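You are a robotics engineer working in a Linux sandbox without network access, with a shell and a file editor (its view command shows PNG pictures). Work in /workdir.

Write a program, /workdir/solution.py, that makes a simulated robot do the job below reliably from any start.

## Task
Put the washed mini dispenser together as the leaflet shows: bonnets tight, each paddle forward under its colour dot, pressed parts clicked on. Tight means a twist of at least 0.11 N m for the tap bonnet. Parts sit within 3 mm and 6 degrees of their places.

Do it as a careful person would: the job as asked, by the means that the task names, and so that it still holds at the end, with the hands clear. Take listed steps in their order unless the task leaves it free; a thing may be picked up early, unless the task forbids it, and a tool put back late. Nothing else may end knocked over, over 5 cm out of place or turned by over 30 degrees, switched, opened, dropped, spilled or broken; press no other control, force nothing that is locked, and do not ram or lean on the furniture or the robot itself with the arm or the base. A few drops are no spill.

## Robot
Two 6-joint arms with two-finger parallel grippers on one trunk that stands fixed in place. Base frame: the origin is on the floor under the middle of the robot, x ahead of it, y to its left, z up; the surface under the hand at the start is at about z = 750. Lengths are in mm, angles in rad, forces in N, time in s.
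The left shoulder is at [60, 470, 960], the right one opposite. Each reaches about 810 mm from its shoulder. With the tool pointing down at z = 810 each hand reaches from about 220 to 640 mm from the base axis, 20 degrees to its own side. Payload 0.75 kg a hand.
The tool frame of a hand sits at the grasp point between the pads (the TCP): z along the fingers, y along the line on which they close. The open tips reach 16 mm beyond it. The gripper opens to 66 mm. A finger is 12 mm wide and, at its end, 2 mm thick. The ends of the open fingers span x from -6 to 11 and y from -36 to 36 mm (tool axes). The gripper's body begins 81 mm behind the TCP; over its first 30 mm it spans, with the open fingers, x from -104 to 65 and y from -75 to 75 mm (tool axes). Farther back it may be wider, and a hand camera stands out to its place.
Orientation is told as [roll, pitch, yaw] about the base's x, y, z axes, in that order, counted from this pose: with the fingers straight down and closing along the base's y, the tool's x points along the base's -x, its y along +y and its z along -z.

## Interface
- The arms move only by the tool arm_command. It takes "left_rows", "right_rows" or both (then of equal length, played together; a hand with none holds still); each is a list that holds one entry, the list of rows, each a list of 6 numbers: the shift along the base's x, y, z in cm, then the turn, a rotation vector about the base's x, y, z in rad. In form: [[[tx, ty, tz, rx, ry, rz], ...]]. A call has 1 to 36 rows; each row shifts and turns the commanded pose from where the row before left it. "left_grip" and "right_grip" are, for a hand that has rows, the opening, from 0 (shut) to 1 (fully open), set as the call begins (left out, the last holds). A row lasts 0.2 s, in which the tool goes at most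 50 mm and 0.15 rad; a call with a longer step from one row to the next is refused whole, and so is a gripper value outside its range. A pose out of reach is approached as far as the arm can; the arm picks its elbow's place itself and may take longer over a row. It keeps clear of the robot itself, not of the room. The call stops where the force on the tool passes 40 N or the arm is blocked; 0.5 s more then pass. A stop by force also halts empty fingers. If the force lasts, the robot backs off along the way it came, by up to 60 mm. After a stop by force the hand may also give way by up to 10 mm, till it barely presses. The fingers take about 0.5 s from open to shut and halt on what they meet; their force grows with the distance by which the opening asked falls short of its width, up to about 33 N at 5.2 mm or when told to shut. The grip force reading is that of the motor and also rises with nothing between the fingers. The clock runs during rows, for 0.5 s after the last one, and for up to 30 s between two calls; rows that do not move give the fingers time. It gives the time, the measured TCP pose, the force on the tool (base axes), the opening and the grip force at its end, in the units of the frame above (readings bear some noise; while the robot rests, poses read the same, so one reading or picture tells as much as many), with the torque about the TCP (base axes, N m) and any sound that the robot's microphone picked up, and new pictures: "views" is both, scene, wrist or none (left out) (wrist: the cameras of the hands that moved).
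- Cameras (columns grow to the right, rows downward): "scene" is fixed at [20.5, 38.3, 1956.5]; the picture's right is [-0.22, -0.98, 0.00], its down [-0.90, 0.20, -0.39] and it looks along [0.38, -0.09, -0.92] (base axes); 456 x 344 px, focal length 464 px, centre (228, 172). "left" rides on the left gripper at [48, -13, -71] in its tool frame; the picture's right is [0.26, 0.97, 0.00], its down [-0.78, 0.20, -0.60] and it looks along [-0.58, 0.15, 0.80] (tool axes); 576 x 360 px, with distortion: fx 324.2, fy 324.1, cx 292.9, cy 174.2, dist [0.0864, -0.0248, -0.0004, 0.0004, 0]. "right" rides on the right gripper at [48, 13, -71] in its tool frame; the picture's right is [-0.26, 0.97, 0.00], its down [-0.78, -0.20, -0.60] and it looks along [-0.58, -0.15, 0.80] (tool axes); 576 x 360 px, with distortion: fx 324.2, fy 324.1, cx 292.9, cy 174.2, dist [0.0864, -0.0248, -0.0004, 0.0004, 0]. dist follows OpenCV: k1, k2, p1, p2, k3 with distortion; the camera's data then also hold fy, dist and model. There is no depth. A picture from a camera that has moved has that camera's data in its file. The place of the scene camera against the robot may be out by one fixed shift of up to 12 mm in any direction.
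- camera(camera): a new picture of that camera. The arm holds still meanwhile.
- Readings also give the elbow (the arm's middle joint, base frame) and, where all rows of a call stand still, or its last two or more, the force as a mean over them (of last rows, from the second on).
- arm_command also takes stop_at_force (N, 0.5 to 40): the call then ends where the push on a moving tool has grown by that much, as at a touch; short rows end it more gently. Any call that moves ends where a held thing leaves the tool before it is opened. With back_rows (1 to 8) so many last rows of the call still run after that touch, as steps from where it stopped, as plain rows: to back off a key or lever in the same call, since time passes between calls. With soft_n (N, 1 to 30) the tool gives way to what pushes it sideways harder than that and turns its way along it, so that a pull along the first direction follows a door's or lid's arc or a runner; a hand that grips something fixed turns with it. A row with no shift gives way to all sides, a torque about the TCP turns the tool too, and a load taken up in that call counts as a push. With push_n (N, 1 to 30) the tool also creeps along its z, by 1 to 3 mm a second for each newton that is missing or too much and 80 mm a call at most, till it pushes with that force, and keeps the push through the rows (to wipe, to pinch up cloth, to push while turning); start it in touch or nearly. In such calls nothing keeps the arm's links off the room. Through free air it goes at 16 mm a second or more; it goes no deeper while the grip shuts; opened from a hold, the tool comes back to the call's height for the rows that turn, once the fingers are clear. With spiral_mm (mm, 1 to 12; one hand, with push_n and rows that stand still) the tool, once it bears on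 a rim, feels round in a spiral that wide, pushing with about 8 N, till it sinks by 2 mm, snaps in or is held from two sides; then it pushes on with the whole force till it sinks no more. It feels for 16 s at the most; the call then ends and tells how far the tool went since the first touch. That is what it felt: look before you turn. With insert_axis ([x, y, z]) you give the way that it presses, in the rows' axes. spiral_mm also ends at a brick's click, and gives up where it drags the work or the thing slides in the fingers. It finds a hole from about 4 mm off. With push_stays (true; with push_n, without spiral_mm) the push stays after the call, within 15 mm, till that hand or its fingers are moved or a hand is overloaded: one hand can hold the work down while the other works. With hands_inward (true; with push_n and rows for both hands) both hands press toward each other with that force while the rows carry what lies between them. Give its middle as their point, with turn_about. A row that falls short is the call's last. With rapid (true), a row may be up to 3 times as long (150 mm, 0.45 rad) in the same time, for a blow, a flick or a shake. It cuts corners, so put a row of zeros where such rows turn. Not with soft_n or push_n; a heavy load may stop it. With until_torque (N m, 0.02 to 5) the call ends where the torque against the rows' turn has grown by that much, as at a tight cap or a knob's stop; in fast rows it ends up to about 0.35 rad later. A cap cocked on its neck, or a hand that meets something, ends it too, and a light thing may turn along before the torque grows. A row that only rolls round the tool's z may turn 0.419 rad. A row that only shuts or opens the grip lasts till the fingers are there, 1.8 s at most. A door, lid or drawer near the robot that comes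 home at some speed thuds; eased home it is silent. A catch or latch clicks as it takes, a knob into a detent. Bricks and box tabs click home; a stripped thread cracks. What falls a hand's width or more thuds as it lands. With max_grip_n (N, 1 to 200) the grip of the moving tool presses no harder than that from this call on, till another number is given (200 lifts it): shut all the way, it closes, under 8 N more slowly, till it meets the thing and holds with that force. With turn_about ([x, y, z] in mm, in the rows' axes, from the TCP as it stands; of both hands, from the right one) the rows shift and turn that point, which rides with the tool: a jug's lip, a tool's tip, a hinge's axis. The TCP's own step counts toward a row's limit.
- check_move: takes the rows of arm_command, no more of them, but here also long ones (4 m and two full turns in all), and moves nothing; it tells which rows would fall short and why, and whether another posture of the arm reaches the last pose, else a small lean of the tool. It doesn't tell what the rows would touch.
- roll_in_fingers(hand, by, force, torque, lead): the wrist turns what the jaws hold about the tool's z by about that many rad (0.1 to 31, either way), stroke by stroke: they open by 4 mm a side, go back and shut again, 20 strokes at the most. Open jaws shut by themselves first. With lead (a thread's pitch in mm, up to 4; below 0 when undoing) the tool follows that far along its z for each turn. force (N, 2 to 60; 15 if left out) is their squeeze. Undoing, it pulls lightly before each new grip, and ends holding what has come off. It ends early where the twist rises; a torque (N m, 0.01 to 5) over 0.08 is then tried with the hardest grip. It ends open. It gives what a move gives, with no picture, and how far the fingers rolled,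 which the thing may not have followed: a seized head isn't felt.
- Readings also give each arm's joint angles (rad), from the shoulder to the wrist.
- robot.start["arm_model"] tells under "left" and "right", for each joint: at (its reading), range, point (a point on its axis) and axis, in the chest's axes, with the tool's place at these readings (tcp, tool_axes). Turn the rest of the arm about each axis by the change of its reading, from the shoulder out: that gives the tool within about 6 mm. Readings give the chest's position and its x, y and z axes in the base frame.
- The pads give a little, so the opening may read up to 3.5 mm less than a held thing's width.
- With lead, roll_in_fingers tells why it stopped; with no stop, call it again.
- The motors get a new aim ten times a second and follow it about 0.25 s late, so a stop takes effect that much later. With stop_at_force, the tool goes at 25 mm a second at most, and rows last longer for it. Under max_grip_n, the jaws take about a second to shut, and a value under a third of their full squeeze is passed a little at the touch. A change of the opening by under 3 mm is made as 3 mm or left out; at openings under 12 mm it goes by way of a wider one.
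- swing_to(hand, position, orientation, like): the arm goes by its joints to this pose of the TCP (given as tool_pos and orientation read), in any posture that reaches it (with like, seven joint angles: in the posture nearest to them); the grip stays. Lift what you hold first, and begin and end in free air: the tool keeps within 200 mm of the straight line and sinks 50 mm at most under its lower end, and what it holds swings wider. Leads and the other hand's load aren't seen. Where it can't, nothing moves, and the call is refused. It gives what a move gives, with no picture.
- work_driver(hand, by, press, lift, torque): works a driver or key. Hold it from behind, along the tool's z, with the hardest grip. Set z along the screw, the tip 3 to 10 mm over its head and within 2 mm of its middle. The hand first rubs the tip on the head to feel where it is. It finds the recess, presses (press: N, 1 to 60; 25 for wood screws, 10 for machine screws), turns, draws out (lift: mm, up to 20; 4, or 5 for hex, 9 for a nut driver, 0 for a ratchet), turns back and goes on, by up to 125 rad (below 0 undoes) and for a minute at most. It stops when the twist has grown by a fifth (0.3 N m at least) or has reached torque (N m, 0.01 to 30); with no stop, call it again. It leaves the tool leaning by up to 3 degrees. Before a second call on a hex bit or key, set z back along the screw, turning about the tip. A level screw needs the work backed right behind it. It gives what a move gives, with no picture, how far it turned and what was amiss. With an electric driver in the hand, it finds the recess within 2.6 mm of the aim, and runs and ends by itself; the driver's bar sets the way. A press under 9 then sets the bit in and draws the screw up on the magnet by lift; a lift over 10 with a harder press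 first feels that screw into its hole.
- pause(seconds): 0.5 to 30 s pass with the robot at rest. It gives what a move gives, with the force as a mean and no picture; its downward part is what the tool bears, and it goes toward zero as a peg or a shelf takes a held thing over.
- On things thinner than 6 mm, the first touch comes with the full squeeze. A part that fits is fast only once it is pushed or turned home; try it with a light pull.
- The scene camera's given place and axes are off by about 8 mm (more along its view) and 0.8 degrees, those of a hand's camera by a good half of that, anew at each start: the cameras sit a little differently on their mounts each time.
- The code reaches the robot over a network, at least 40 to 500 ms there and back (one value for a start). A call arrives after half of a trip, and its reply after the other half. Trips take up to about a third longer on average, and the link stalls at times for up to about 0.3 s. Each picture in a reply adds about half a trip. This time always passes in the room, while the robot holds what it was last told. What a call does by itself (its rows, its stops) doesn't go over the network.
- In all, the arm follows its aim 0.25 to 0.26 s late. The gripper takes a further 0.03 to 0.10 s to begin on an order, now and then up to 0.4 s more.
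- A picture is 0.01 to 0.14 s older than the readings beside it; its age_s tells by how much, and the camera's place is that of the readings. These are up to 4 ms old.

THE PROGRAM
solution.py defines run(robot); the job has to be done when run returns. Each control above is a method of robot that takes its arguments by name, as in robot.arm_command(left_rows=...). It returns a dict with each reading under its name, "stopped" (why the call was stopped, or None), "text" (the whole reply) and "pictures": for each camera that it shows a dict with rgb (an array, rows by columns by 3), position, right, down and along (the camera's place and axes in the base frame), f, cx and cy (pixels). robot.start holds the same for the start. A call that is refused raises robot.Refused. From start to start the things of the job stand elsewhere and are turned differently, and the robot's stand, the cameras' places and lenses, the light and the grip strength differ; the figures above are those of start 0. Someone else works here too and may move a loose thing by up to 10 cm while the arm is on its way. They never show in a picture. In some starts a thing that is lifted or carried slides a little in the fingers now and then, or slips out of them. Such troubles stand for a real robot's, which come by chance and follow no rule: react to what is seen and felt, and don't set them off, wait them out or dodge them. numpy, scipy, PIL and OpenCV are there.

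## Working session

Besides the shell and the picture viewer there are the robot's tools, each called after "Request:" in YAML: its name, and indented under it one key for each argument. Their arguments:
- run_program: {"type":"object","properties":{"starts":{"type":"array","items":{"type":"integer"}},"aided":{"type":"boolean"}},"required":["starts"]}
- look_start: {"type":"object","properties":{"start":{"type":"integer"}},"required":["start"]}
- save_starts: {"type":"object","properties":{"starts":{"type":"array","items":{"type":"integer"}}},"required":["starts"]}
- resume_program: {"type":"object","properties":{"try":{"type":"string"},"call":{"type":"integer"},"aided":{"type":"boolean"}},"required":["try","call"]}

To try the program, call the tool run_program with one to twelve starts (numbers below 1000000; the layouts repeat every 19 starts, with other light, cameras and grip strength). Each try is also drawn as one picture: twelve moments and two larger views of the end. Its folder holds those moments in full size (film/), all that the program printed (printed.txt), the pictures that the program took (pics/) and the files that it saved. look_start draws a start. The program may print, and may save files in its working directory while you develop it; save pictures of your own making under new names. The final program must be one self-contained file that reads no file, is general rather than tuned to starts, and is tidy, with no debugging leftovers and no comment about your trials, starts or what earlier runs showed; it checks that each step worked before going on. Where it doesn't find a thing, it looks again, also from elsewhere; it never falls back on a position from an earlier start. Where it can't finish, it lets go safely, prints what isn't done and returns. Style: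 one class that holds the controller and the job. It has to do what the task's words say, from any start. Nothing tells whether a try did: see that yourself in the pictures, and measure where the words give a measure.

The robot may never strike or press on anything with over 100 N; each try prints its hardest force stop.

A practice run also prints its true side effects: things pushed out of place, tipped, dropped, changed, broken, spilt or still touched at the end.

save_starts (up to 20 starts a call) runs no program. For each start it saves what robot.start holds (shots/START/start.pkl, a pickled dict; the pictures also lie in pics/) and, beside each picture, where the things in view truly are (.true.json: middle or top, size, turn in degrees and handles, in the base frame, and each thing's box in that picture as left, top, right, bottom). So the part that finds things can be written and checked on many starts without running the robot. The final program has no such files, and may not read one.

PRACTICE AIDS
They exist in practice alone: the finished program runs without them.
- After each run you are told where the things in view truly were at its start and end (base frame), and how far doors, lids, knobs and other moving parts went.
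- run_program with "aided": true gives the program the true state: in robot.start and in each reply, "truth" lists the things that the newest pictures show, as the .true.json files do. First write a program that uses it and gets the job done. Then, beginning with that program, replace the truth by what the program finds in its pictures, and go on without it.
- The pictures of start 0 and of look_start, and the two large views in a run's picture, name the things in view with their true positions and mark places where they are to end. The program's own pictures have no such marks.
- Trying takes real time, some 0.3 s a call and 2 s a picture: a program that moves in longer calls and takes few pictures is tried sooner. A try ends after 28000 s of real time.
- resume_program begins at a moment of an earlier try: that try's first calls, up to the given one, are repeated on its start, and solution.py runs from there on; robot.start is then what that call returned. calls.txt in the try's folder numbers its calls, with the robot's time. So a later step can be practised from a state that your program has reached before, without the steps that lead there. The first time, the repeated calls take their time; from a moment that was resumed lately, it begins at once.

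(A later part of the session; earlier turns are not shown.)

```bash
cd /workdir; cat src/b_mod.py src/c_vis.py
```

```text
def finger(width, side, grown=0.0):
    """One finger in the tool's frame, with the jaws this far apart."""
    tip = np.array([[-1, 0, 15.7], [8.8, 0, 15.7], [8.8, 2.1, 15.7], [-1, 2.1, 15.7]])
    root = np.array([[-29, 7.6, -62], [20, 7.6, -62], [24.5, 35.5, -62], [-29, 35.5, -62]])
    back = root - [0, 0, 19]
    rings = np.array([np.tile(back.mean(0), (4, 1)), back, root, tip, np.tile(tip.mean(0), (4, 1))])
    rings = (rings + grown * np.array([[-1, -1, 1], [1, -1, 1], [1, 1, 1], [-1, 1, 1]]) + [0, width / 2, 0]) * [1, side, 1]
    return loft(rings[:, ::side])


def finger_edges(width):
    """The edges of the fingers that stand out against the room, as a model."""
    lines = np.array([[[-1.5, 0.14, 14.3], [-17, 4.36, -28.6]], [[0.5, 0, 15.7], [7.3, 0, 15.7]],
                      [[9.1, 2.7, 14.3], [14.9, 15.1, -14.6]]]) + [0, width / 2, 0]
    lines = np.concatenate([lines, lines * [1, -1, 1]])
    edges = np.concatenate([lines, np.tile([0.0, 0.0, -1.0], (6, 2, 1))], 1)
    return Record(faces=np.zeros((0, 3, 3)), edges=edges, sharp=np.ones(6, bool))


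FACING = (0, -np.pi / 2, 0)  # turns a solid's axis toward the front of the dispenser
TANK = np.array([39.5, 0.0, 229.0])
PEG = np.array([39.5, 0.0, 164.5])
BOSS = np.array([99.0, -75.7, 238.8])
TAPS = {"red": np.array([-90.8, 48.15, 167.9]), "blue": np.array([-90.8, -48.15, 167.9])}
DOTS = {colour: np.array([-45.0, tap[1], 206.2]) for colour, tap in TAPS.items()}
UNSEEN = {"marks": (), "contour": False}


def line(start, end, normal):
    """A lone edge that shows from one side."""
    return Record(faces=np.zeros((0, 3, 3)), edges=np.array([[start, end, normal, normal]], float), sharp=np.ones(1, bool))


def dispenser_model():
    """Its origin is on the table under its middle; x runs from its front to its back."""
    solids = [
        lathe([(0, 0), (24, 0, 60, 76), (24, 223, 60, 76), (17, 229, 61, 76), (61.8, 229), (61.8, 160), (54, 152),
               (6.2, 152), (6.2, PEG[2]), (0, PEG[2])], TANK * [1, 1, 0], sides=64, marks=(4,), contour=False),
        lathe([(0, -9), (4.4, -9), (4.4, 0), (0, 0)], BOSS, **UNSEEN),
        block((-125.5, -83, 0), (-44, 83, 5), **UNSEEN), block((-60, -86, 0), (-44, 86, 30), **UNSEEN)]
    for tap, dot in zip(TAPS.values(), DOTS.values()):
        side = np.sign(tap[1])
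        solids += [
            lathe([(0, -52), (4.5, -52), (6, -39), (13.1, -35), (13.1, 0), (9.6, 0), (9.6, -30), (0, -30)], tap,
                  marks=(5,), contour=False),
            lathe([(0, 0), (15, 0), (15, 3), (9, 3), (9, 36), (0, 36)], (-44, tap[1], 142), FACING, **UNSEEN),
            lathe([(0, -0.3), (6.95, -0.3), (6.95, 0), (0, 0)], dot, FACING, marks=(2,), contour=False),
            block((-123, side * 79.7 - 3, 0), (-60, side * 79.7 + 3, 16), **UNSEEN)]
    return model(*solids, spacing=4.0)


def surroundings_model():
    """Room to keep out of, behind the trays, in the dispenser's frame."""
    leaning = [[(135, y, 0), (290, y, 0), (290, y, 280), (275, y, 280)] for y in (-120, -620)]
    return model(loft(np.array(leaning), **UNSEEN), block((235, -120, 0), (245, 620, 450), **UNSEEN), spacing=12.0)


def paddle_model():
    """The hub stands on the origin and the blade slopes down along -x."""
    half = np.array([(-8.5, 6.75), (-25.1, 13.4), (-42.3, 13.2), (-46.2, 10.5), (-48, 6.3)])
    rim = np.r_[half, half[::-1] * [1, -1]]
    top = np.c_[rim, 20.5 + 0.308 * rim[:, 0]]
    low = top - 2.5 * UP
    blade = loft(np.array([np.tile(low.mean(0), (10, 1)), low, top, np.tile(top.mean(0), (10, 1))]), marks=())
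    return model(lathe([(0, 0.2), (8.9, 0.2), (8.9, 17.7), (6.7, 19.9), (0, 19.9)], marks=()), blade, spacing=2.0)


def kind(shape, tint, probes, hold, width, turns=0, floor=0.0):
    """A kind of part.

    tint is its colour, as the logs of red and blue over green; probes are points where that shows. hold is the
    point that the fingertips pinch, and width how thick the part is there. turns tells how many times it looks the
    same in a full turn (0 for round ones), and floor how high it lies over a tray.
    """
    return Record(shape=shape, tint=np.array(tint), probes=np.array(probes, float), hold=np.array(hold, float),
                  width=width, turns=turns, floor=floor)


def upright(*heights):
    return [(0, 0, z) for z in heights]


KINDS = {
    "baffle": kind(
        model(lathe([(0, 14), (47.6, 14), (47.6, 16.4), (9, 16.4), (9, 30.6), (8, 31.6), (0, 31.6)], sides=48, marks=(3, 5)),
              lathe([(0, 0), (43, 0), (43, 14), (0, 14)], **UNSEEN)),
        (-0.5, 0.42), ring(36, 16, sides=8), (0, 0, 25.5), 18.0),
    "collar": kind(
        model(lathe([(0, 0.5), (32.5, 0.5), (58, 30), (58, 39.6), (77.8, 39.6), (77.8, 41.9), (74.6, 47.1), (59.8, 47.9),
                     (56.2, 44.3), (55.3, 31), (30.9, 4.2), (9.8, 4.2), (9.8, 21.2), (0, 21.2)], sides=48, marks=(7, 9, 10, 12))),
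        (0, 0), np.r_[ring(67, 47, sides=8), upright(21)], (0, 0, 14), 19.6),
    "spike": kind(
        model(lathe([(0, 0.5), (13.5, 0.5), (13.5, 15.9), (12.2, 16.9), (8.55, 16.9), (8.55, 27), (7.45, 33), (4.8, 37.5),
                     (2.5, 39), (0, 39)], marks=(2,)), spacing=2.0),
        (0.04, -0.15), upright(8, 15, 22, 30), (0, 0, 23), 17.1),
    "filter": kind(
        model(lathe([(0, 0.2), (10, 0.2), (10, 18.5), (8.5, 19.6), (6.55, 19.9), (0, 19.9)], marks=(4,)), spacing=2.0),
        (-0.52, -0.46), ring(8, 3, sides=6), (0, 0, 14), 20.0),
    "pan": kind(
        model(lathe([(0, 1), (6, 1, 21.4, 67.6), (7.5, 3, 21.4, 67.6), (7.5, 23.6, 21.4, 67.6), (4.75, 23.6, 21.4, 67.6),
                     (4.75, 4, 21.4, 67.6), (0, 4)], sides=16, marks=(4,)),
              *[line((-23, side * 65.5, 18.5), (23, side * 65.5, 18.5), (0, -side, 0.1)) for side in (1, -1)]),
        (0, 0), ring(0, 15, 14, 58, sides=4).tolist() + upright(15), (27.5, 0, 15), 2.8, turns=2),
    "grille": kind(
        model(block((-24.3, -70.2, 0.5), (24.3, 70.2, 3.8), marks=()), block((-20.4, -3.7, 3.8), (20.4, 3.7, 13.5), marks=(2,))),
        (-0.03, 0.05), ring(0, 3, 22, 50, sides=4).tolist() + upright(10), (0, 0, 9.5), 7.4, turns=2, floor=8.0),
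    "plunger": kind(
        model(lathe([(0, 1), (8.1, 1), (8.9, 2), (8.9, 13.5), (8.1, 14.3), (3, 14.3), (3, 51.3), (2.3, 52), (0, 52)], marks=(5,)),
              spacing=2.0),
        (0.11, -0.42), upright(2, 4, 6), (0, 0, 42), 6.0),
    "spring": kind(
        model(lathe([(4.8, 1), (4.8, 0), (6.2, 0), (6.2, 17), (4.8, 17), (4.8, 1)], marks=()), spacing=2.0),
        (-0.07, -0.02), upright(6, 9, 12, 15), (0, 0, 13), 13.0),
    "bonnet": kind(
        model(lathe([(0, 0.4), (16.5, 0.4), (16.5, 24.7), (15.3, 26), (3.8, 26), (3.8, 10), (0, 10)], marks=(2, 4)), spacing=2.0),
        (0, 0), np.r_[ring(10, 26, sides=4), upright(5)], (0, 0, 17), 33.0),
    "red paddle": kind(paddle_model(), (0.8, 0.09), [(0, 0, 15), (-20, 0, 13), (-40, 7, 7), (-40, -7, 7)], (0, 0, 13.5), 17.8, 1),
    "blue paddle": kind(paddle_model(), (-0.36, 0.52), [(0, 0, 15), (-20, 0, 13), (-40, 7, 7), (-40, -7, 7)], (0, 0, 13.5), 17.8, 1),
}


PINCH = np.array([3.5, 0.0, 13.0])  # where the fingertips meet a part, in the tool's frame
LEANS = np.array([0, 8, 15, 21, 26, 30, 37, 45]) * DEG


def opening(part):
    """How wide the fingers go down round a part."""
    return max(part.kind.width + 15, 24)


def hand_points(width, camera):
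    """Points on the fingers and on the rest of the hand, in the tool's frame, and the gap that each has to keep."""
    fingers = FINGER_POINTS + [0, width / 2, 0]
    points = np.vstack([fingers, fingers * [1, -1, 1], PALM_POINTS, carried(camera, CAMERA_POINTS)])
    return points, np.interp(points[:, 2], [-80, -10], [4.0, 1.5])


FINGER_POINTS = np.vstack([surface(finger(0, 1).faces, 7.0), [p for p in surface(finger(0, 1).faces, 3.0) if p[2] > -8]])
PALM_POINTS = model(block((-20, -75, -108), (28, 75, -81)), block((-104, -25, -140), (-20, 25, -84)),
                    block((-35, -28, -215), (25, 28, -108)), spacing=10.0).points
CAMERA_POINTS = model(block((-8, -8, -17), (8, 8, 0)), spacing=6.0).points


# ---------------------------------------------------------------- pictures

CONTRAST = np.array([[0.33, 0.33, 0.33], [1.0, -1.0, 0.0], [-0.4, -0.4, 0.8]], np.float32)


def prepare(picture):
    """A picture with what the matching needs: smooth colours, and how they change at two scales."""
    rgb = picture["rgb"].astype(np.float32)
    view = Record(rgb=rgb, smooth=cv2.GaussianBlur(rgb, (0, 0), 0.6), dist=np.array(picture["dist"], float),
                  focal=np.array([picture["f"], picture["fy"]]), centre=np.array([picture["cx"], picture["cy"]]),
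                  free=np.zeros(rgb.shape[:2], np.uint8), changes={})
    view.free[3:-3, 3:-3] = 1
    logs = np.log(view.smooth + 10)
    view.tint = logs[..., [0, 2]] - logs[..., [1]]
    for blur in (1.2, 2.5):
        colours = cv2.GaussianBlur(np.log(rgb + 15), (0, 0), blur) @ CONTRAST.T
        dy, dx = np.gradient(colours * 2.5 * blur, axis=(0, 1))
        view.changes[blur] = np.dstack([(dx * dx - dy * dy).sum(2), 2 * (dx * dy).sum(2)])
    return view


def project(view, points):
    """Pixels of points given in the camera's frame."""
    flat = points[..., :2] / np.maximum(points[..., 2:], 1.0)
    r2 = np.minimum((flat ** 2).sum(-1, keepdims=True), 2.0)
    return flat * (1 + view.dist[0] * r2 + view.dist[1] * r2 * r2) * view.focal + view.centre


def sight(view, pixel):
    """The direction, in the camera's frame, that a pixel sees."""
    flat = (np.asarray(pixel, float) - view.centre) / view.focal
    for _ in range(5):
        flat = flat + (pixel - project(view, np.r_[flat, 1.0])) / view.focal
    return unit(np.r_[flat, 1.0])


def lookup(image, pixels):
    column = np.clip(pixels[..., 0] + 0.5, 0, image.shape[1] - 1).astype(int)
    return image[np.clip(pixels[..., 1] + 0.5, 0, image.shape[0] - 1).astype(int), column]


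def hidden(points, faces, slack=1.2):
    """Which points lie behind one of the triangles; all in the camera's frame."""
    if not len(points):
        return np.zeros(0, bool)
    faces = faces[(np.linalg.det(faces) < -1e-3) & (faces[:, :, 2].max(1) > 1)]
    flat, corners = points[:, :2] / points[:, 2:], faces[:, :, :2] / np.maximum(faces[:, :, 2:], 1e-3)
    faces = faces[((corners.max(1) > flat.min(0)) & (corners.min(1) < flat.max(0))).all(1)]
    shares = inv(faces.swapaxes(1, 2)).astype(np.float32) @ points.T.astype(np.float32)
    return ((shares.min(1) > -1e-5) & (shares.sum(1) > 1 + slack / norm(points, axis=1))).any(0)


def outline(view, shape, pose, blockers=(), count=300, spacing=3.0, masked=True):
    """Points on the edges of a model that should show, and their directions; pose and result in the camera's frame."""
    start, end, before, after = shape.edges.swapaxes(0, 1)
    toward = inv(pose)[:3, 3] - start
    first, second = (toward * before).sum(1) > 0, (toward * after).sum(1) > 0
    convex = (np.cross(before, after) * (end - start)).sum(1) > 0
    shown = np.where(first == second, first & shape.sharp, convex)
    start, end = carried(pose, start[shown]), carried(pose, end[shown])
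    ahead = (start[:, 2] > 20) & (end[:, 2] > 20)
    start, end = start[ahead], end[ahead]
    length = np.r_[0, np.cumsum(np.minimum(norm(project(view, end) - project(view, start), axis=1), 300))]
    spacing = max(spacing, length[-1] / count / 2)
    where = np.interp(np.arange(spacing / 2, length[-1], spacing), length, np.arange(len(length)))
    index = where.astype(int)
    points = start[index] + (where - index)[:, None] * (end - start)[index]
    keep = lookup(view.free, project(view, points)) >= masked
    keep[keep] = ~hidden(points[keep], np.concatenate([carried(pose, shape.faces), *blockers]))
    return points[keep], unit(end - start)[index][keep]


def across(view, points, directions):
    """Pixels of edge points, and the directions across the edge there."""
    pixels = project(view, points)
    along = unit(project(view, points + 0.1 * directions) - pixels)
    return pixels, along[:, ::-1] * [-1, 1]


def edginess(view, pixels, normals, blur):
    """From 0 to 1, how clearly the picture has an edge of that direction at those pixels."""
    doubled = np.c_[normals[:, 0] ** 2 - normals[:, 1] ** 2, 2 * normals[:, 0] * normals[:, 1]].astype(np.float32)
    change = lookup(view.changes[blur], pixels)
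    size = np.sqrt(np.hypot(change[..., 0], change[..., 1])) + 1e-6
    agreement = np.maximum((change * doubled).sum(-1) / size ** 2, 0)
    return np.where(lookup(view.free, pixels) > 0, agreement ** 2 * size / (size + 0.12), 0.12)


def nearest_edges(view, pixels, normals, reach):
    """How far along each normal the best edge lies, and its contrast."""
    steps = np.arange(-reach - 1, reach + 1.01, 0.5)
    sideways = normals[:, None, None, ::-1] * [-1, 1] * np.array([-1.0, 0.0, 1.0])[:, None]
    line = pixels[:, None] + steps[:, None] * normals[:, None]
    grid = (line[:, :, None] + sideways).reshape(len(pixels), -1, 2).astype(np.float32)
    colours = cv2.remap(view.smooth, grid, None, cv2.INTER_CUBIC).reshape(len(pixels), -1, 3, 3).mean(2)
    contrast = norm((colours[:, 2:] - colours[:, :-2]) @ CONTRAST.T, axis=2) / (colours.mean((1, 2)) + 15)[:, None]
    low, middle, high = contrast[:, :-2], contrast[:, 1:-1], contrast[:, 2:]
    peak = (middle >= low) & (middle >= high) & (lookup(view.free, line[:, 2:-2]) > 0)
    merit = peak * np.sqrt(middle) * np.exp(-0.5 * (steps[2:-2] / (0.7 * reach)) ** 2)
    best = np.arange(len(pixels)), merit.argmax(1)
    fine = 0.25 * (low - high)[best] / np.minimum((low - 2 * middle + high)[best], -1e-9)
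    return steps[2:-2][best[1]] + np.clip(fine, -0.5, 0.5), (middle * peak)[best]


def pixel_slopes(view, points, pose):
    """How the pixels of a model's points move with a step of its pose."""
    by_point = np.stack([(project(view, points + 0.01 * axis) - project(view, points)) / 0.01 for axis in np.eye(3)], -1)
    return np.concatenate([by_point, np.cross((points - pose[:3, 3])[:, None], by_point)], -1)


def match(view, shape, guess, doubt, blockers=()):
    """Fits a model to the picture, from a guess of its pose in the camera's frame and that guess's covariance.

    Gives the step from the guess, its covariance, and the share of the outline that the picture bears out.
    """
    step, random, root = np.zeros(6), np.random.default_rng(0), np.linalg.cholesky(doubt)
    points, directions = outline(view, shape, guess, blockers, count=150)
    if len(points) < 12:
        return None
    pixels, normals = across(view, points, directions)
    moves = pixel_slopes(view, points, guess) @ root
    spread, tries = np.sqrt(np.median((moves ** 2).sum((1, 2)))), np.zeros((1, 6))
    for width in (w for w in (1.3, 0.5, 0.25, 0.12, 0.06) if w * spread > 0.7):
        tries = np.vstack([tries, tries[random.integers(len(tries), size=1500)] + width * random.normal(size=(1500, 6))])
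        places = pixels + (tries @ moves.reshape(-1, 6).T).reshape(len(tries), -1, 2)
        merit = edginess(view, places, normals, 2.5 if width * spread > 3 else 1.2).mean(1)
        tries = tries[np.argsort(0.004 * (tries ** 2).sum(1) - merit)[:12]]
        step = root @ tries[0]
    for reach in (4.0, 3.0, 2.0, 1.5):
        pose = nudged(guess, step)
        points, directions = outline(view, shape, pose, blockers)
        if len(points) < 12:
            return None
        pixels, normals = across(view, points, directions)
        gap, contrast = nearest_edges(view, pixels, normals, reach)
        rows = np.einsum("ni,nij->nj", normals, pixel_slopes(view, points, pose))
        trust = contrast ** 2 / (contrast ** 2 + 0.04 ** 2) * min(1.0, 60 / len(points)) / 0.6 ** 2
        target = gap + rows @ step
        for _ in range(4):
            weight = trust / (1 + ((target - rows @ step) / (0.3 * reach)) ** 2)
            cover = inv(inv(doubt) + rows.T @ (rows * weight[:, None]))
            step = cover @ rows.T @ (weight * target)
    found = (np.abs(target - rows @ step) < 1.0) & (contrast > 0.02)
    return Record(step=step, cover=cover, share=found.mean(), count=len(points), surprise=norm(inv(root) @ step))
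```

```bash
cd /workdir; cat src/d_est.py
```

```text
# ---------------------------------------------------------------- the controller and the job

ARM_DOUBT = np.r_[np.array([1.2, 0.7, 0.5, 2.5, 1.8, 2.2]) * DEG, 7, 7, 3]
WOBBLE = np.r_[[0.5] * 3, [0.12 * DEG] * 3]  # what the arm's error model leaves over; it changes with the posture
MOUNT_DOUBT = np.r_[[4.0] * 3, [0.5 * DEG] * 3]


def doubts(xy, z, tilt, yaw):
    return np.array([xy, xy, z, tilt * DEG, tilt * DEG, yaw * DEG])


class Thing(Record):
    """A thing is equal only to itself."""
    __eq__, __ne__, __hash__ = object.__eq__, object.__ne__, object.__hash__


class Assembler:
    def __init__(self, robot):
        self.robot, self.reply = robot, robot.start
        self.state, self.cover, self.things = np.zeros(0), np.zeros((0, 0)), []
        self.left, self.right = self.add_arm("left"), self.add_arm("right")
        self.dispenser = self.add_thing("dispenser", dispenser_model())
        self.surroundings = self.add_thing("surroundings", surroundings_model())
        names = [*KINDS, "plunger", "spring", "bonnet"]
        self.parts = [self.add_thing(name, KINDS[name].shape, KINDS[name]) for name in sorted(names, key=names.index)]
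        self.spare = self.add_unknowns(doubts(0.1, 0.1, 0.05, 0.05))

    # ------------------------------------------------------------ the filter

    def add_unknowns(self, doubt):
        index = len(self.state) + np.arange(len(doubt))
        self.state, self.cover = np.pad(self.state, (0, len(doubt))), np.pad(self.cover, (0, len(doubt)))
        self.cover[index, index] = np.square(doubt)
        return index

    def add_arm(self, name):
        arm = Record(name=name, parent=None, anchor=None, index=self.add_unknowns(np.r_[ARM_DOUBT, 3, 3, 3, WOBBLE[3:]]),
                     joints=inverse(self.read_tool(name)), width=self.reply[name + "_gripper_width"])
        self.state[arm.index[8]] = -4.0  # the arms hang a little lower than they read
        arm.aim, arm.trend, arm.white = arm.joints.copy(), np.zeros(6), np.zeros(2)
        arm.camera = Record(parent=arm, index=self.add_unknowns(MOUNT_DOUBT),
                            anchor=inv(self.read_tool(name)) @ self.read_camera(name, self.reply["pictures"][name]))
        return arm

    def add_thing(self, name, shape, kind=None):
        thing = Thing(name=name, shape=shape, kind=kind, parent=None, anchor=None, index=self.add_unknowns(np.ones(6)))
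        self.things.append(thing)
        return thing

    def read_tool(self, name):
        pose = frame(self.reply[name + "_tool_pos"] - SHOULDER[name])
        pose[:3, :3] = Rotation.from_euler("xyz", self.reply[name + "_orientation"]).as_matrix() * [-1, 1, -1]
        return pose

    @staticmethod
    def read_camera(name, picture):
        axes = Rotation.from_matrix(np.array([picture["right"], picture["down"], picture["along"]]).T)
        return frame(picture["position"] - SHOULDER[name], axes.as_rotvec())

    def put(self, thing, pose, doubt, parent=None):
        """Starts a thing's estimate anew, at a pose in its parent's frame."""
        thing.anchor, thing.parent = pose, parent
        self.state[thing.index] = self.cover[thing.index] = self.cover[:, thing.index] = 0
        self.loosen(thing, doubt)

    def loosen(self, thing, doubt):
        self.cover[thing.index, thing.index] += np.square(doubt)

    def note_joints(self, arm, joints):
        """Takes a new reading; the farther the arm went, the less is known of its wobble."""
        went, index = norm(joints - arm.joints), arm.index[9:]
        kept = np.exp(-went / 0.5 - min(went / 0.02, 0.15))
        self.state[index] *= kept
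        self.cover[index] *= kept
        self.cover[:, index] *= kept
        self.cover[index, index] += (1 - kept ** 2) * WOBBLE ** 2
        arm.joints = joints

    def where(self, thing, state=None):
        """The true pose of an arm's tool, a camera or a thing."""
        own = (self.state if state is None else state)[thing.index]
        if thing.anchor is None:
            return nudged(forward(thing.joints + own[:6])[0], own[9:] + np.r_[SHOULDER[thing.name] + own[6:9], 0, 0, 0])
        pose = nudged(thing.anchor, own)
        return pose if thing.parent is None else self.where(thing.parent, state) @ pose

    def seen_from(self, camera, thing):
        """A thing's pose in a camera's frame, and how that changes with the filter's state."""
        index, links = set(), [camera, thing]
        for link in links:
            index.update(link.index)
            links += [link.parent] if link.parent else []
        index = sorted(index)

        def relative(values):
            state = self.state.copy()
            state[index] = values
            return inv(self.where(camera, state)) @ self.where(thing, state)

        pose, jacobian = relative(self.state[index]), np.zeros((6, len(self.state)))
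        jacobian[:, index] = slopes(lambda values: step_to(pose, relative(values)), self.state[index])
        return pose, jacobian

    def learn(self, view, thing, fitter):
        """Lets the fitter correct a thing's expected pose in a picture, and spreads that over the filter's state."""
        self.note_joints(view.arm, view.joints)
        guess, jacobian = self.seen_from(view.arm.camera, thing)
        doubt = jacobian @ self.cover @ jacobian.T + np.diag(doubts(0.03, 0.03, 0.02, 0.02) ** 2)
        fit = fitter(guess, doubt)
        if fit:
            gain = self.cover @ jacobian.T @ inv(doubt)
            change = gain @ fit.step
            self.state += change
            self.state += gain @ step_to(inv(self.where(view.arm.camera)) @ self.where(thing), nudged(guess, fit.step))
            self.cover += np.diag((0.03 * change) ** 2) - gain @ (doubt - fit.cover) @ gain.T
            self.cover = (self.cover + self.cover.T) / 2
        return fit

    def observe(self, view, thing, least=0.55):
        """Whether a thing shows where it is expected; if so, its estimate and the arm's get better."""
        def fitter(guess, doubt):
            fit = self.last_fit = match(view, thing.shape, guess, doubt, self.blockers(view, thing))
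            return fit if fit and fit.share > least and fit.surprise < 6 else None
        return self.learn(view, thing, fitter) is not None

    def blockers(self, view, but):
        if but.parent is view.arm:
            return []
        into = inv(self.where(view.arm.camera))
        return [carried(into @ self.where(thing), thing.shape.faces) for thing in self.things
                if thing not in (but, self.surroundings) and thing.anchor is not None]

    # ------------------------------------------------------------ looking

    def take_view(self, arm, picture):
        view = prepare(picture)
        view.arm, view.joints = arm, inverse(self.read_camera(arm.name, picture) @ inv(arm.camera.anchor))
        self.note_joints(arm, view.joints)
        return view

    def snap(self, arm):
        view = self.take_view(arm, self.robot.camera(camera=arm.name)["pictures"][arm.name])
        self.mask_fingers(view)
        return view

    def mask_fingers(self, view):
        into = inv(self.where(view.arm.camera)) @ self.where(view.arm)
        for side in (1, -1):
            corners = carried(into, finger(view.arm.width, side, 0.8).faces).reshape(-1, 3)
            cv2.fillConvexPoly(view.free, cv2.convexHull(project(view, corners[corners[:, 2] > 3]).astype(np.int32)), 0)

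    def calibrate_camera(self, view):
        """The fingers in a picture tell how the camera sits on the hand."""
        fingers = Record(parent=view.arm, anchor=np.eye(4), index=self.spare, shape=finger_edges(view.arm.width))
        return self.observe(view, fingers)
```

```bash
cd /workdir; cat src/e_mov.py
```

```text
    # ------------------------------------------------------------ moving

    def joints_for(self, arm, poses):
        """The joint readings at which the tool truly has this pose, or these."""
        own = self.state[arm.index]
        return inverse(frame(-SHOULDER[arm.name] - own[6:9] - own[9:12]) @ poses) - own[:6]

    def call(self, arm, control, **arguments):
        """One of the robot's controls, with its readings taken in."""
        self.reply = getattr(self.robot, control)(**arguments)
        self.note_joints(arm, inverse(self.read_tool(arm.name)))
        arm.width = self.reply[arm.name + "_gripper_width"]
        return self.reply

    def send(self, arm, steps, grip=None, **options):
        rows = (np.array(steps) * [0.1, 0.1, 0.1, 1, 1, 1]).tolist()
        if grip is not None:
            options[arm.name + "_grip"] = grip / 66
        return self.call(arm, "arm_command", **{arm.name + "_rows": [rows]}, **options)

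    def drive(self, arm, aims, pace=32.0, rest=3, **options):
        """Commands the joints through these rows of angles, easing into the last. False if it was stopped."""
        steps = []
        for first, last in zip([arm.aim, *aims], aims):
            poses = forward(np.linspace(first, last, 9))[0]
            span = 8 * max(norm(step_to(a, b).reshape(2, 3), axis=1) @ [1, 60] for a, b in zip(poses, poses[1:]))
            count = int(max(span / pace, norm(last - first) / 0.13)) + 1
            shares = np.linspace(0, 1, count + 1)
            if last is aims[-1] and span > 6:
                shares = np.r_[shares[:-1], 1 - np.array([0.4, 0.12, 0]) / count]
            poses = forward(first + shares[:, None] * (last - first))[0]
            steps += [step_to(a, b) for a, b in zip(poses, poses[1:])]
        steps, arm.aim = steps + [np.zeros(6)] * rest, aims[-1]
        for at in range(0, len(steps), 36):
            if self.send(arm, steps[at:at + 36], **options)["stopped"]:
                arm.aim, arm.trend = arm.joints.copy(), np.zeros(6)
                return False
        return True

    def follow(self, arm, path, touching=False, **options):
        """Goes through rows of joint angles, each joint commanded ahead by its play. False if it was stopped."""
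        aims, before, start = [arm.aim], arm.joints, arm.joints
        for joints in path:
            moving = np.abs(joints - before) > 2e-4
            trend = np.where(moving, np.sign(joints - before), arm.trend)
            if (PLAY * (trend != arm.trend)).max() > 0.006 and not touching:
                aims.append(np.where(moving, before + 0.8 * trend * PLAY, aims[-1]))
            aims.append(np.where(moving, joints + trend * PLAY, aims[-1]))
            before, arm.trend = joints, trend
        arrived = self.drive(arm, aims[1:], **options)
        if arrived and not touching:
            arm.aim = np.where(np.abs(arm.joints - start) > 2e-3, arm.joints + arm.trend * PLAY,
                               np.clip(arm.aim, arm.joints - 2 * PLAY, arm.joints + 2 * PLAY))
        return arrived

    def relax(self, arm):
        """Takes the push off the tool, and leaves it where it is."""
        arm.trend = np.zeros(6)
        return self.drive(arm, [arm.joints.copy()], pace=8.0, rest=1)

    def leverage(self, arm, point):
        """How a point of the tool shifts and turns with each joint."""
        angles = arm.joints + self.state[arm.index[:6]]
        origin = forward(angles)[0] @ frame(point)
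        return slopes(lambda q: step_to(origin, forward(q)[0] @ frame(point)), angles)

    def settle(self, arm, goal, point, within=0.6, tries=4):
        """Brings a point of the tool over where the goal pose has it; the stiff joints rather rest than turn back."""
        weights = np.array([1, 1, 0.3, 30, 30, 20])
        for attempt in range(tries + 1):
            error = step_to(self.where(arm) @ frame(point), goal @ frame(point)) * weights
            if (norm(error[:3]) < within and norm(error[3:]) < 2 * within) or attempt == tries:
                return norm(error[:2])
            rows = self.leverage(arm, point) * weights[:, None]
            change, stiffness = np.zeros(6), np.full(6, 25.0)
            for _ in range(3):
                stiffness[(change * arm.trend < 0) & (np.abs(change) < 0.3 * PLAY) & (PLAY > 0.006)] = 1e4
                change = np.linalg.solve(rows.T @ rows + np.diag(stiffness ** 2), rows.T @ error)
            self.follow(arm, [arm.joints + change * (np.abs(change) > 6e-4)], rest=2)

    def bear(self, arm, goal, point, force, **options):
        """Aims the tool at a pose, and so far beyond it that a point of the tool would push with that force there."""
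        target = arm.joints + self.joints_for(arm, goal) - self.joints_for(arm, self.where(arm))
        give = self.leverage(arm, point)[:3].T @ force / STIFFNESS
        return self.follow(arm, [target + give], touching=True, **{"pace": 3.0, **options})

    def grip(self, arm, width, **options):
        return self.send(arm, np.zeros((1, 6)), grip=width, **options)

    # ------------------------------------------------------------ planning

    def obstacles(self, arm, but=()):
        """All that the arm has to keep off, as a tree of points."""
        other = self.left if arm is self.right else self.right
        points = [carried(self.where(thing), thing.shape.points) for thing in self.things
                  if thing.anchor is not None and thing.parent is not arm and thing not in but]
        return cKDTree(np.vstack(points + [carried(self.where(other), PALM_POINTS)]), balanced_tree=False)

    def clearances(self, arm, joints, tree, width, load=None):
        """For each row of joint angles, the room to spare round the arm and its load; negative where out of reach."""
        own = self.state[arm.index]
        base = SHOULDER[arm.name] + own[6:9]
        tools, elbows = forward(joints + own[:6])
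        points, gaps = hand_points(width, nudged(arm.camera.anchor, self.state[arm.camera.index]))
        if load is not None:
            points, gaps = np.vstack([points, load]), np.r_[gaps, np.zeros(len(load))]
        points = carried(tools, points) + base
        wrists = tools[:, :3, 3] - HAND * tools[:, :3, 2]
        forearms = np.linspace(elbows, wrists, 8).swapaxes(0, 1) + base
        room = np.minimum(tree.query(points, distance_upper_bound=25)[0], points[..., 2] - TABLE) - gaps
        room = np.minimum(room.min(1), tree.query(forearms, distance_upper_bound=70)[0].min(1) - 50)
        return np.where(((joints > JOINT_LOW) & (joints < JOINT_HIGH)).all(1), np.minimum(room, 20), -99)

    def load_of(self, arm):
        held = [thing for thing in self.things if thing.parent is arm]
        if held:
            points = held[0].shape.points
            return carried(inv(self.where(arm)) @ self.where(held[0]), points[::len(points) // 500 + 1])

    def route(self, arm, goal):
        """A clear way by the joints to these joint angles, going up and back as far as needed, or None."""
        tree, load, start = self.obstacles(arm), self.load_of(arm), arm.joints

        def vias(joints):
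            tool = forward(joints)[0]
            back = -unit(tool[:3, 3] * [1, 1, 0])
            return [joints] + [np.clip(inverse(frame(up * UP + draw * back) @ tool), JOINT_LOW + 0.03, JOINT_HIGH - 0.03)
                               for up, draw in ((50, 0), (50, 50), (120, 20), (110, 110), (200, 70), (320, 150))]

        def length(a, b):
            return norm((b - a) * [550, 550, 350, 120, 200, 60])

        spare = self.clearances(arm, np.clip([start, goal], JOINT_LOW + 1e-3, JOINT_HIGH - 1e-3), tree, arm.width, load)
        known = {}

        def clear(a, b):
            key = a.tobytes(), b.tobytes()
            if key not in known and length(a, b) > 1:
                way = np.clip(np.linspace(a, b, int(length(a, b) / 18) + 3)[1:], JOINT_LOW + 1e-3, JOINT_HIGH - 1e-3)
                need = [min(15, spare[0] - 1 + 0.1 * length(q, start), spare[1] - 1 + 0.1 * length(q, goal)) for q in way]
                known[key] = (self.clearances(arm, way, tree, arm.width, load) >= need).all()
            return known.get(key, True)

        ways = [[start, out, back, goal] for out, back in product(vias(start), vias(goal))]
        for way in sorted(ways, key=lambda w: sum(map(length, w, w[1:]))):
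            if all(map(clear, way, way[1:])):
                return [b for a, b in zip(way, way[1:]) if length(a, b) > 1] or [goal]
        return None

    def travel(self, arm, goal, **options):
        way = self.route(arm, goal)
        return way is not None and self.follow(arm, way, **options)

    def glide(self, arm, goal, **options):
        """Takes the tool to a pose along a straight line."""
        here = self.where(arm)
        step = step_to(here, goal)
        shares = np.linspace(0, 1, int(max(norm(step[:3]) / 20, norm(step[3:]) / 0.1)) + 2)
        path = self.joints_for(arm, np.array([nudged(here, share * step) for share in shares]))
        return self.follow(arm, np.clip(path[1:] - path[0] + arm.joints, JOINT_LOW - 0.1, JOINT_HIGH + 0.03), **options)

    def viewpoint(self, arm, target, distance, slope, azimuth, low=0.15):
        """The tool pose from which the camera sees the target between the open fingers, low by that share."""
        mount = inv(self.where(arm)) @ self.where(arm.camera)
        ray = mount[:3, :3] @ unit(np.array([0.05 if arm is self.left else -0.05, -low, 1.0]))
        tool = tool_axes(azimuth, 0) @ spun(np.arctan2(ray[1], -ray[0]))
        tool = frame(turn=np.cross(UP, spun(azimuth)[:3, 0]) * (slope - np.arcsin(ray[2]))) @ tool
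        tool[:3, 3] = target - tool[:3, :3] @ (mount[:3, 3] + distance * ray)
        return tool

    def look(self, arm, target, distance, slope, swing=0.0, low=0.15):
        """A picture of a place from about that far, that steep, and swung that far from the shoulder's side; or None."""
        azimuth, tree = heading(target - SHOULDER[arm.name]) + swing, self.obstacles(arm)
        changes = sorted(product((0, 25, 50, 90, 140), (0, -8, 8, -16, -26), (0, 15, -15, 35, -35)),
                         key=lambda c: c[0] / 3 + abs(c[1]) + abs(c[2]) / 2)
        poses = [self.viewpoint(arm, target, distance + more, slope + steeper * DEG, azimuth + aside * DEG, low)
                 for more, steeper, aside in changes]
        for joints in self.joints_for(arm, np.array(poses)):
            if self.clearances(arm, joints[None], tree, arm.width, self.load_of(arm))[0] > 12 and self.travel(arm, joints):
                return self.snap(arm)
        return None

    def park(self, arm):
        side = np.sign(SHOULDER[arm.name][1])
        return self.travel(arm, self.joints_for(arm, frame((300, 450 * side, 1080)) @ tool_axes(0, 0.2)))
```

```bash
cd /workdir; cat src/f_fnd.py src/g_hnd.py
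```

```text
    # ------------------------------------------------------------ finding things

    def on_level(self, view, pixel, height):
        """Where a pixel's line of sight meets a level."""
        camera = self.where(view.arm.camera)
        ray = camera[:3, :3] @ sight(view, pixel)
        return camera[:3, 3] + ray * (height - camera[2, 3]) / min(ray[2], -0.02)

    def spot_dispenser(self, view):
        """Looks for the red dot with the blue dot beside it, and for the rest of the dispenser round them."""
        dots, blobs = np.array(list(DOTS.values())), []
        for strength in (view.tint[..., 0], view.tint[..., 1] - view.tint[..., 0]):
            _, _, stats, centres = cv2.connectedComponentsWithStats(np.uint8(strength > 0.4) & view.free)
            blobs.append(centres[(stats[:, 4] > 25) & (stats[:, 4] < 1200)])
        for pixels in product(*blobs):
            red, blue = (self.on_level(view, pixel, TABLE + dots[0, 2]) for pixel in pixels)
            yaw = heading(red - blue) - np.pi / 2
            if abs(norm(red - blue) / norm(dots[0] - dots[1]) - 1) > 0.3 or abs(yaw) > 0.8:
                continue

            def through_dots(guess, doubt):
                points = carried(guess, dots)
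                rows = pixel_slopes(view, points, guess).reshape(4, 6)
                cover = inv(inv(doubt) + rows.T @ rows)
                return Record(step=cover @ rows.T @ (pixels - project(view, points)).ravel(), cover=cover)

            before = self.state.copy(), self.cover.copy()
            self.put(self.dispenser, frame((red + blue) / 2, yaw * UP) @ frame(-dots.mean(0)), doubts(60, 0.01, 0.01, 15))
            self.learn(view, self.dispenser, through_dots)
            if self.observe(view, self.dispenser, least=0.75):
                return True
            (self.state, self.cover), self.dispenser.anchor = before, None
        return False

    def find_dispenser(self, arm):
        for y, azimuth in ((-75, 0), (-75, -0.3), (-75, 0.3), (-220, 0), (40, 0)):
            pose = self.viewpoint(arm, np.array([200, y, 1150]), 0, 35 * DEG, azimuth, low=0.3)
            if self.travel(arm, self.joints_for(arm, pose)) and self.spot_dispenser(self.snap(arm)):
                return True
        return False

    def calibrate(self, arm, swings):
        """Pictures of the dispenser from several postures tell the arm's errors."""
        seen = 0
        for spot, distance, slope, swing in swings:
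            view = self.look(arm, carried(self.where(self.dispenser), spot), distance, slope * DEG, swing * DEG)
            if view is not None and self.observe(view, self.dispenser):
                bright = view.tint[view.smooth[..., 1] > np.median(view.smooth[..., 1])]
                seen += 1
                arm.white += (np.median(bright, axis=0) - arm.white) / seen
        return seen

    def likeness(self, view, part, pixels):
        """From 0 to 1, how well the picture has the part's colour at those pixels."""
        off = norm(lookup(view.tint, pixels) - view.arm.white - part.kind.tint, axis=-1)
        return np.exp(-0.5 * (off / (0.09 + 0.25 * norm(part.kind.tint))) ** 2) * lookup(view.free, pixels)

    def sightings(self, view, part):
        """Free places on the table where the picture has the part's colour and outline, the likeliest first."""
        shape, camera, floor = part.shape, self.where(view.arm.camera), TRAY_FLOOR + part.kind.floor
        into, size = inv(camera), (shape.high - shape.low)[:2].min()
        spacing = np.clip(size / 9, 2.0, 5.0)
        places = np.mgrid[-400:400:spacing, -400:400:spacing, 0:1].reshape(3, -1).T + [*camera[:2, 3], floor]
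        seen = carried(into, places)
        places = places[(seen[:, 2] > 40) & (norm(seen, axis=1) < 270 + 4 * size)
                        & (lookup(view.free, project(view, seen)) > 0)]
        taken = np.vstack([carried(self.where(thing), thing.shape.points) for thing in self.things
                           if thing is not part and thing.anchor is not None and thing.parent is None])
        places = places[np.isinf(cKDTree(taken).query(places + 8 * UP, distance_upper_bound=9)[0])]
        found = []
        for yaw in np.arange(0, 360 / part.kind.turns, 9) if part.kind.turns else [0]:
            rest = spun(yaw * DEG)
            probes = carried(into, places[:, None] + carried(rest, part.kind.probes))
            colour = self.likeness(view, part, project(view, probes)).mean(1)
            spots, colour = places[colour > 0.4], colour[colour > 0.4]
            cells = np.unique(np.round(spots / 90), axis=0, return_inverse=True)[1].ravel()
            for group, fitting in ((spots[cells == cell], colour[cells == cell]) for cell in set(cells)):
                middle = group.mean(0)
                points, directions = outline(view, shape, into @ frame(middle) @ rest, count=25, masked=False)
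                pixels = project(view, points + ((group - middle) @ into[:3, :3].T)[:, None])
                merit = edginess(view, pixels, across(view, points, directions)[1], 2.5 if size > 22 else 1.2).mean(1)
                merit *= np.sqrt(fitting)
                found += [(merit[best], frame(group[best]) @ rest) for best in np.argsort(-merit)[:40]]
        chosen = []
        for merit, pose in sorted(found, key=lambda item: -item[0]):
            if merit > 0.15 and all(norm(pose[:3, 3] - other[:3, 3]) > 10 for other in chosen) and len(chosen) < 4:
                chosen.append(pose)
        return chosen

    def search(self, view, part):
        """Whether the part is anywhere in the picture; if so, its estimate starts anew there."""
        doubt = doubts(4, 1.5, 2, 7 if part.kind.turns else 0.1)
        best, into = (0.7 if part.name == "spring" else 0.8, None), inv(self.where(view.arm.camera))
        for pose in self.sightings(view, part):
            axes = np.kron(np.eye(2), into[:3, :3])
            fit = match(view, part.shape, into @ pose, axes @ np.diag(doubt ** 2) @ axes.T, self.blockers(view, part))
            whole = len(outline(view, part.shape, into @ pose, masked=False)[0])
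            self.last_fit = fit
            if fit and fit.count > 0.7 * whole and fit.share > best[0]:
                best = fit.share, inv(into) @ nudged(into @ pose, fit.step)
        if best[1] is None:
            return False
        self.put(part, frame((*best[1][:2, 3], TRAY_FLOOR + part.kind.floor)) @ spun(heading(best[1][:2, 0])), doubt)
        if not self.observe(view, part):
            part.anchor = None
        return part.anchor is not None

    def survey(self, arm, spots, parts):
        """Looks at one spot after another till all these parts are found."""
        for spot in spots:
            if all(part.anchor is not None for part in parts):
                break
            view = self.look(arm, spot, 250, 62 * DEG)
            if view is not None:
                self.review(view, [part for part in self.parts if part.parent is None])
                for part in parts:
                    if part.anchor is None:
                        self.search(view, part)
        return all(part.anchor is not None for part in parts)

    def shown(self, view, thing):
        """The share of a thing's outline that should show in a picture."""
        pose = inv(self.where(view.arm.camera)) @ self.where(thing)
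        whole = outline(view, thing.shape, pose, masked=False)[0]
        return len(outline(view, thing.shape, pose, self.blockers(view, thing))[0]) / max(len(whole), 25)

    def review(self, view, things):
        """Corrects the estimates of those things that show well; gives the ones that aren't where they were."""
        return [thing for thing in things
                if thing.anchor is not None and self.shown(view, thing) > 0.6 and not self.observe(view, thing)]

    # ------------------------------------------------------------ handling parts

    def merits(self, arm, tools, width, tree):
        """How well the arm can take each of these tool poses; minus infinity where it can't."""
        joints = self.joints_for(arm, tools)
        merit = np.full(len(tools), -np.inf)
        able = ((joints > JOINT_LOW + 0.02) & (joints < JOINT_HIGH - 0.02)).all(1) & (np.abs(joints[:, 5]) < 2.2)
        if able.any():
            q, room = joints[able], self.clearances(arm, joints[able], tree, width)
            merit[able] = np.where(room > 0, np.minimum(room, 5) - 12 * np.maximum(0.8 - q[:, 2], 0)
                                   - 1.0 * np.abs(q[:, 3]) - 0.7 * np.abs(q[:, 5]), -np.inf)
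        return merit

    def resting(self, part):
        """A loose part's pose, set level."""
        pose = self.where(part)
        return frame(carried(pose, part.kind.hold)) @ spun(heading(pose[:2, 0])) @ frame(-part.kind.hold)

    def plan(self, arm, part, start, goals):
        """The best way to take a part from one pose to any of these: merit, tool pose at the start, and goal; or None."""
        kind, tree = part.kind, self.obstacles(arm, but=[part])
        azimuths = [-90 * DEG, 90 * DEG] if part.name == "pan" else [0, np.pi] if part.name == "grille" else (
            np.arange(-45, 46, 15) * DEG if kind.turns else [0])
        spins = np.array([spun(angle) for angle in np.linspace(0, 2 * np.pi, kind.turns or 24, endpoint=False)])
        starts, ends = start @ spins, np.concatenate([goal @ spins for goal in goals])
        around = cKDTree(np.vstack([tree.data, carried(start, part.shape.points)]), balanced_tree=False)
        best = None
        for azimuth, lean in product(azimuths, LEANS):
            grasp = frame(kind.hold) @ tool_axes(azimuth, lean) @ frame(-PINCH)
            there = self.merits(arm, ends @ grasp, kind.width + 7, tree)
            if there.max() > -np.inf:
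                here = self.merits(arm, starts @ grasp, opening(part), around)
                merit = here.max() + there.max() - 3 * lean
                if merit > (best.merit if best else -np.inf):
                    best = Record(merit=merit, tool=starts[here.argmax()] @ grasp, goal=ends[there.argmax()], grasp=grasp)
        return best

    def take(self, arm, part, plan):
        """Picks a part up. False, with the hand empty and clear, if the part wasn't there or didn't stay."""
        offset = inv(self.resting(part)) @ plan.tool
        back = raised(plan.tool @ frame((0, 0, -32)), 14)
        if not self.travel(arm, self.joints_for(arm, back), grip=66):
            return False
        view = self.snap(arm)
        if not self.observe(view, part):
            return False
        self.review(view, [other for other in self.parts if other is not part and other.parent is None])
        tool = self.resting(part) @ offset
        self.glide(arm, raised(tool @ frame((0, 0, -12)), 5), grip=opening(part), pace=12.0)
        self.glide(arm, tool, pace=6.0)
        self.settle(arm, tool, PINCH, within=1.0, tries=2)
        self.log('at grasp', step_to(self.where(arm), tool) * DG)
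        self.grip(arm, 0)
        self.log('width', arm.width, self.reply[arm.name + '_grip_force'])
        held = inv(self.where(arm)) @ self.where(part)
        held[1, 3] -= carried(held, part.kind.hold)[1]
        self.put(part, held, np.r_[1.2, 0.6, 1.2, np.array([2, 3, 2]) * DEG], arm)
        self.glide(arm, raised(self.where(arm), 35), pace=10.0)
        return self.observe(self.snap(arm), part)

    def tool_for(self, arm, part, pose):
        """The tool's pose that gives the held part this pose."""
        return pose @ inv(self.where(part)) @ self.where(arm)
```

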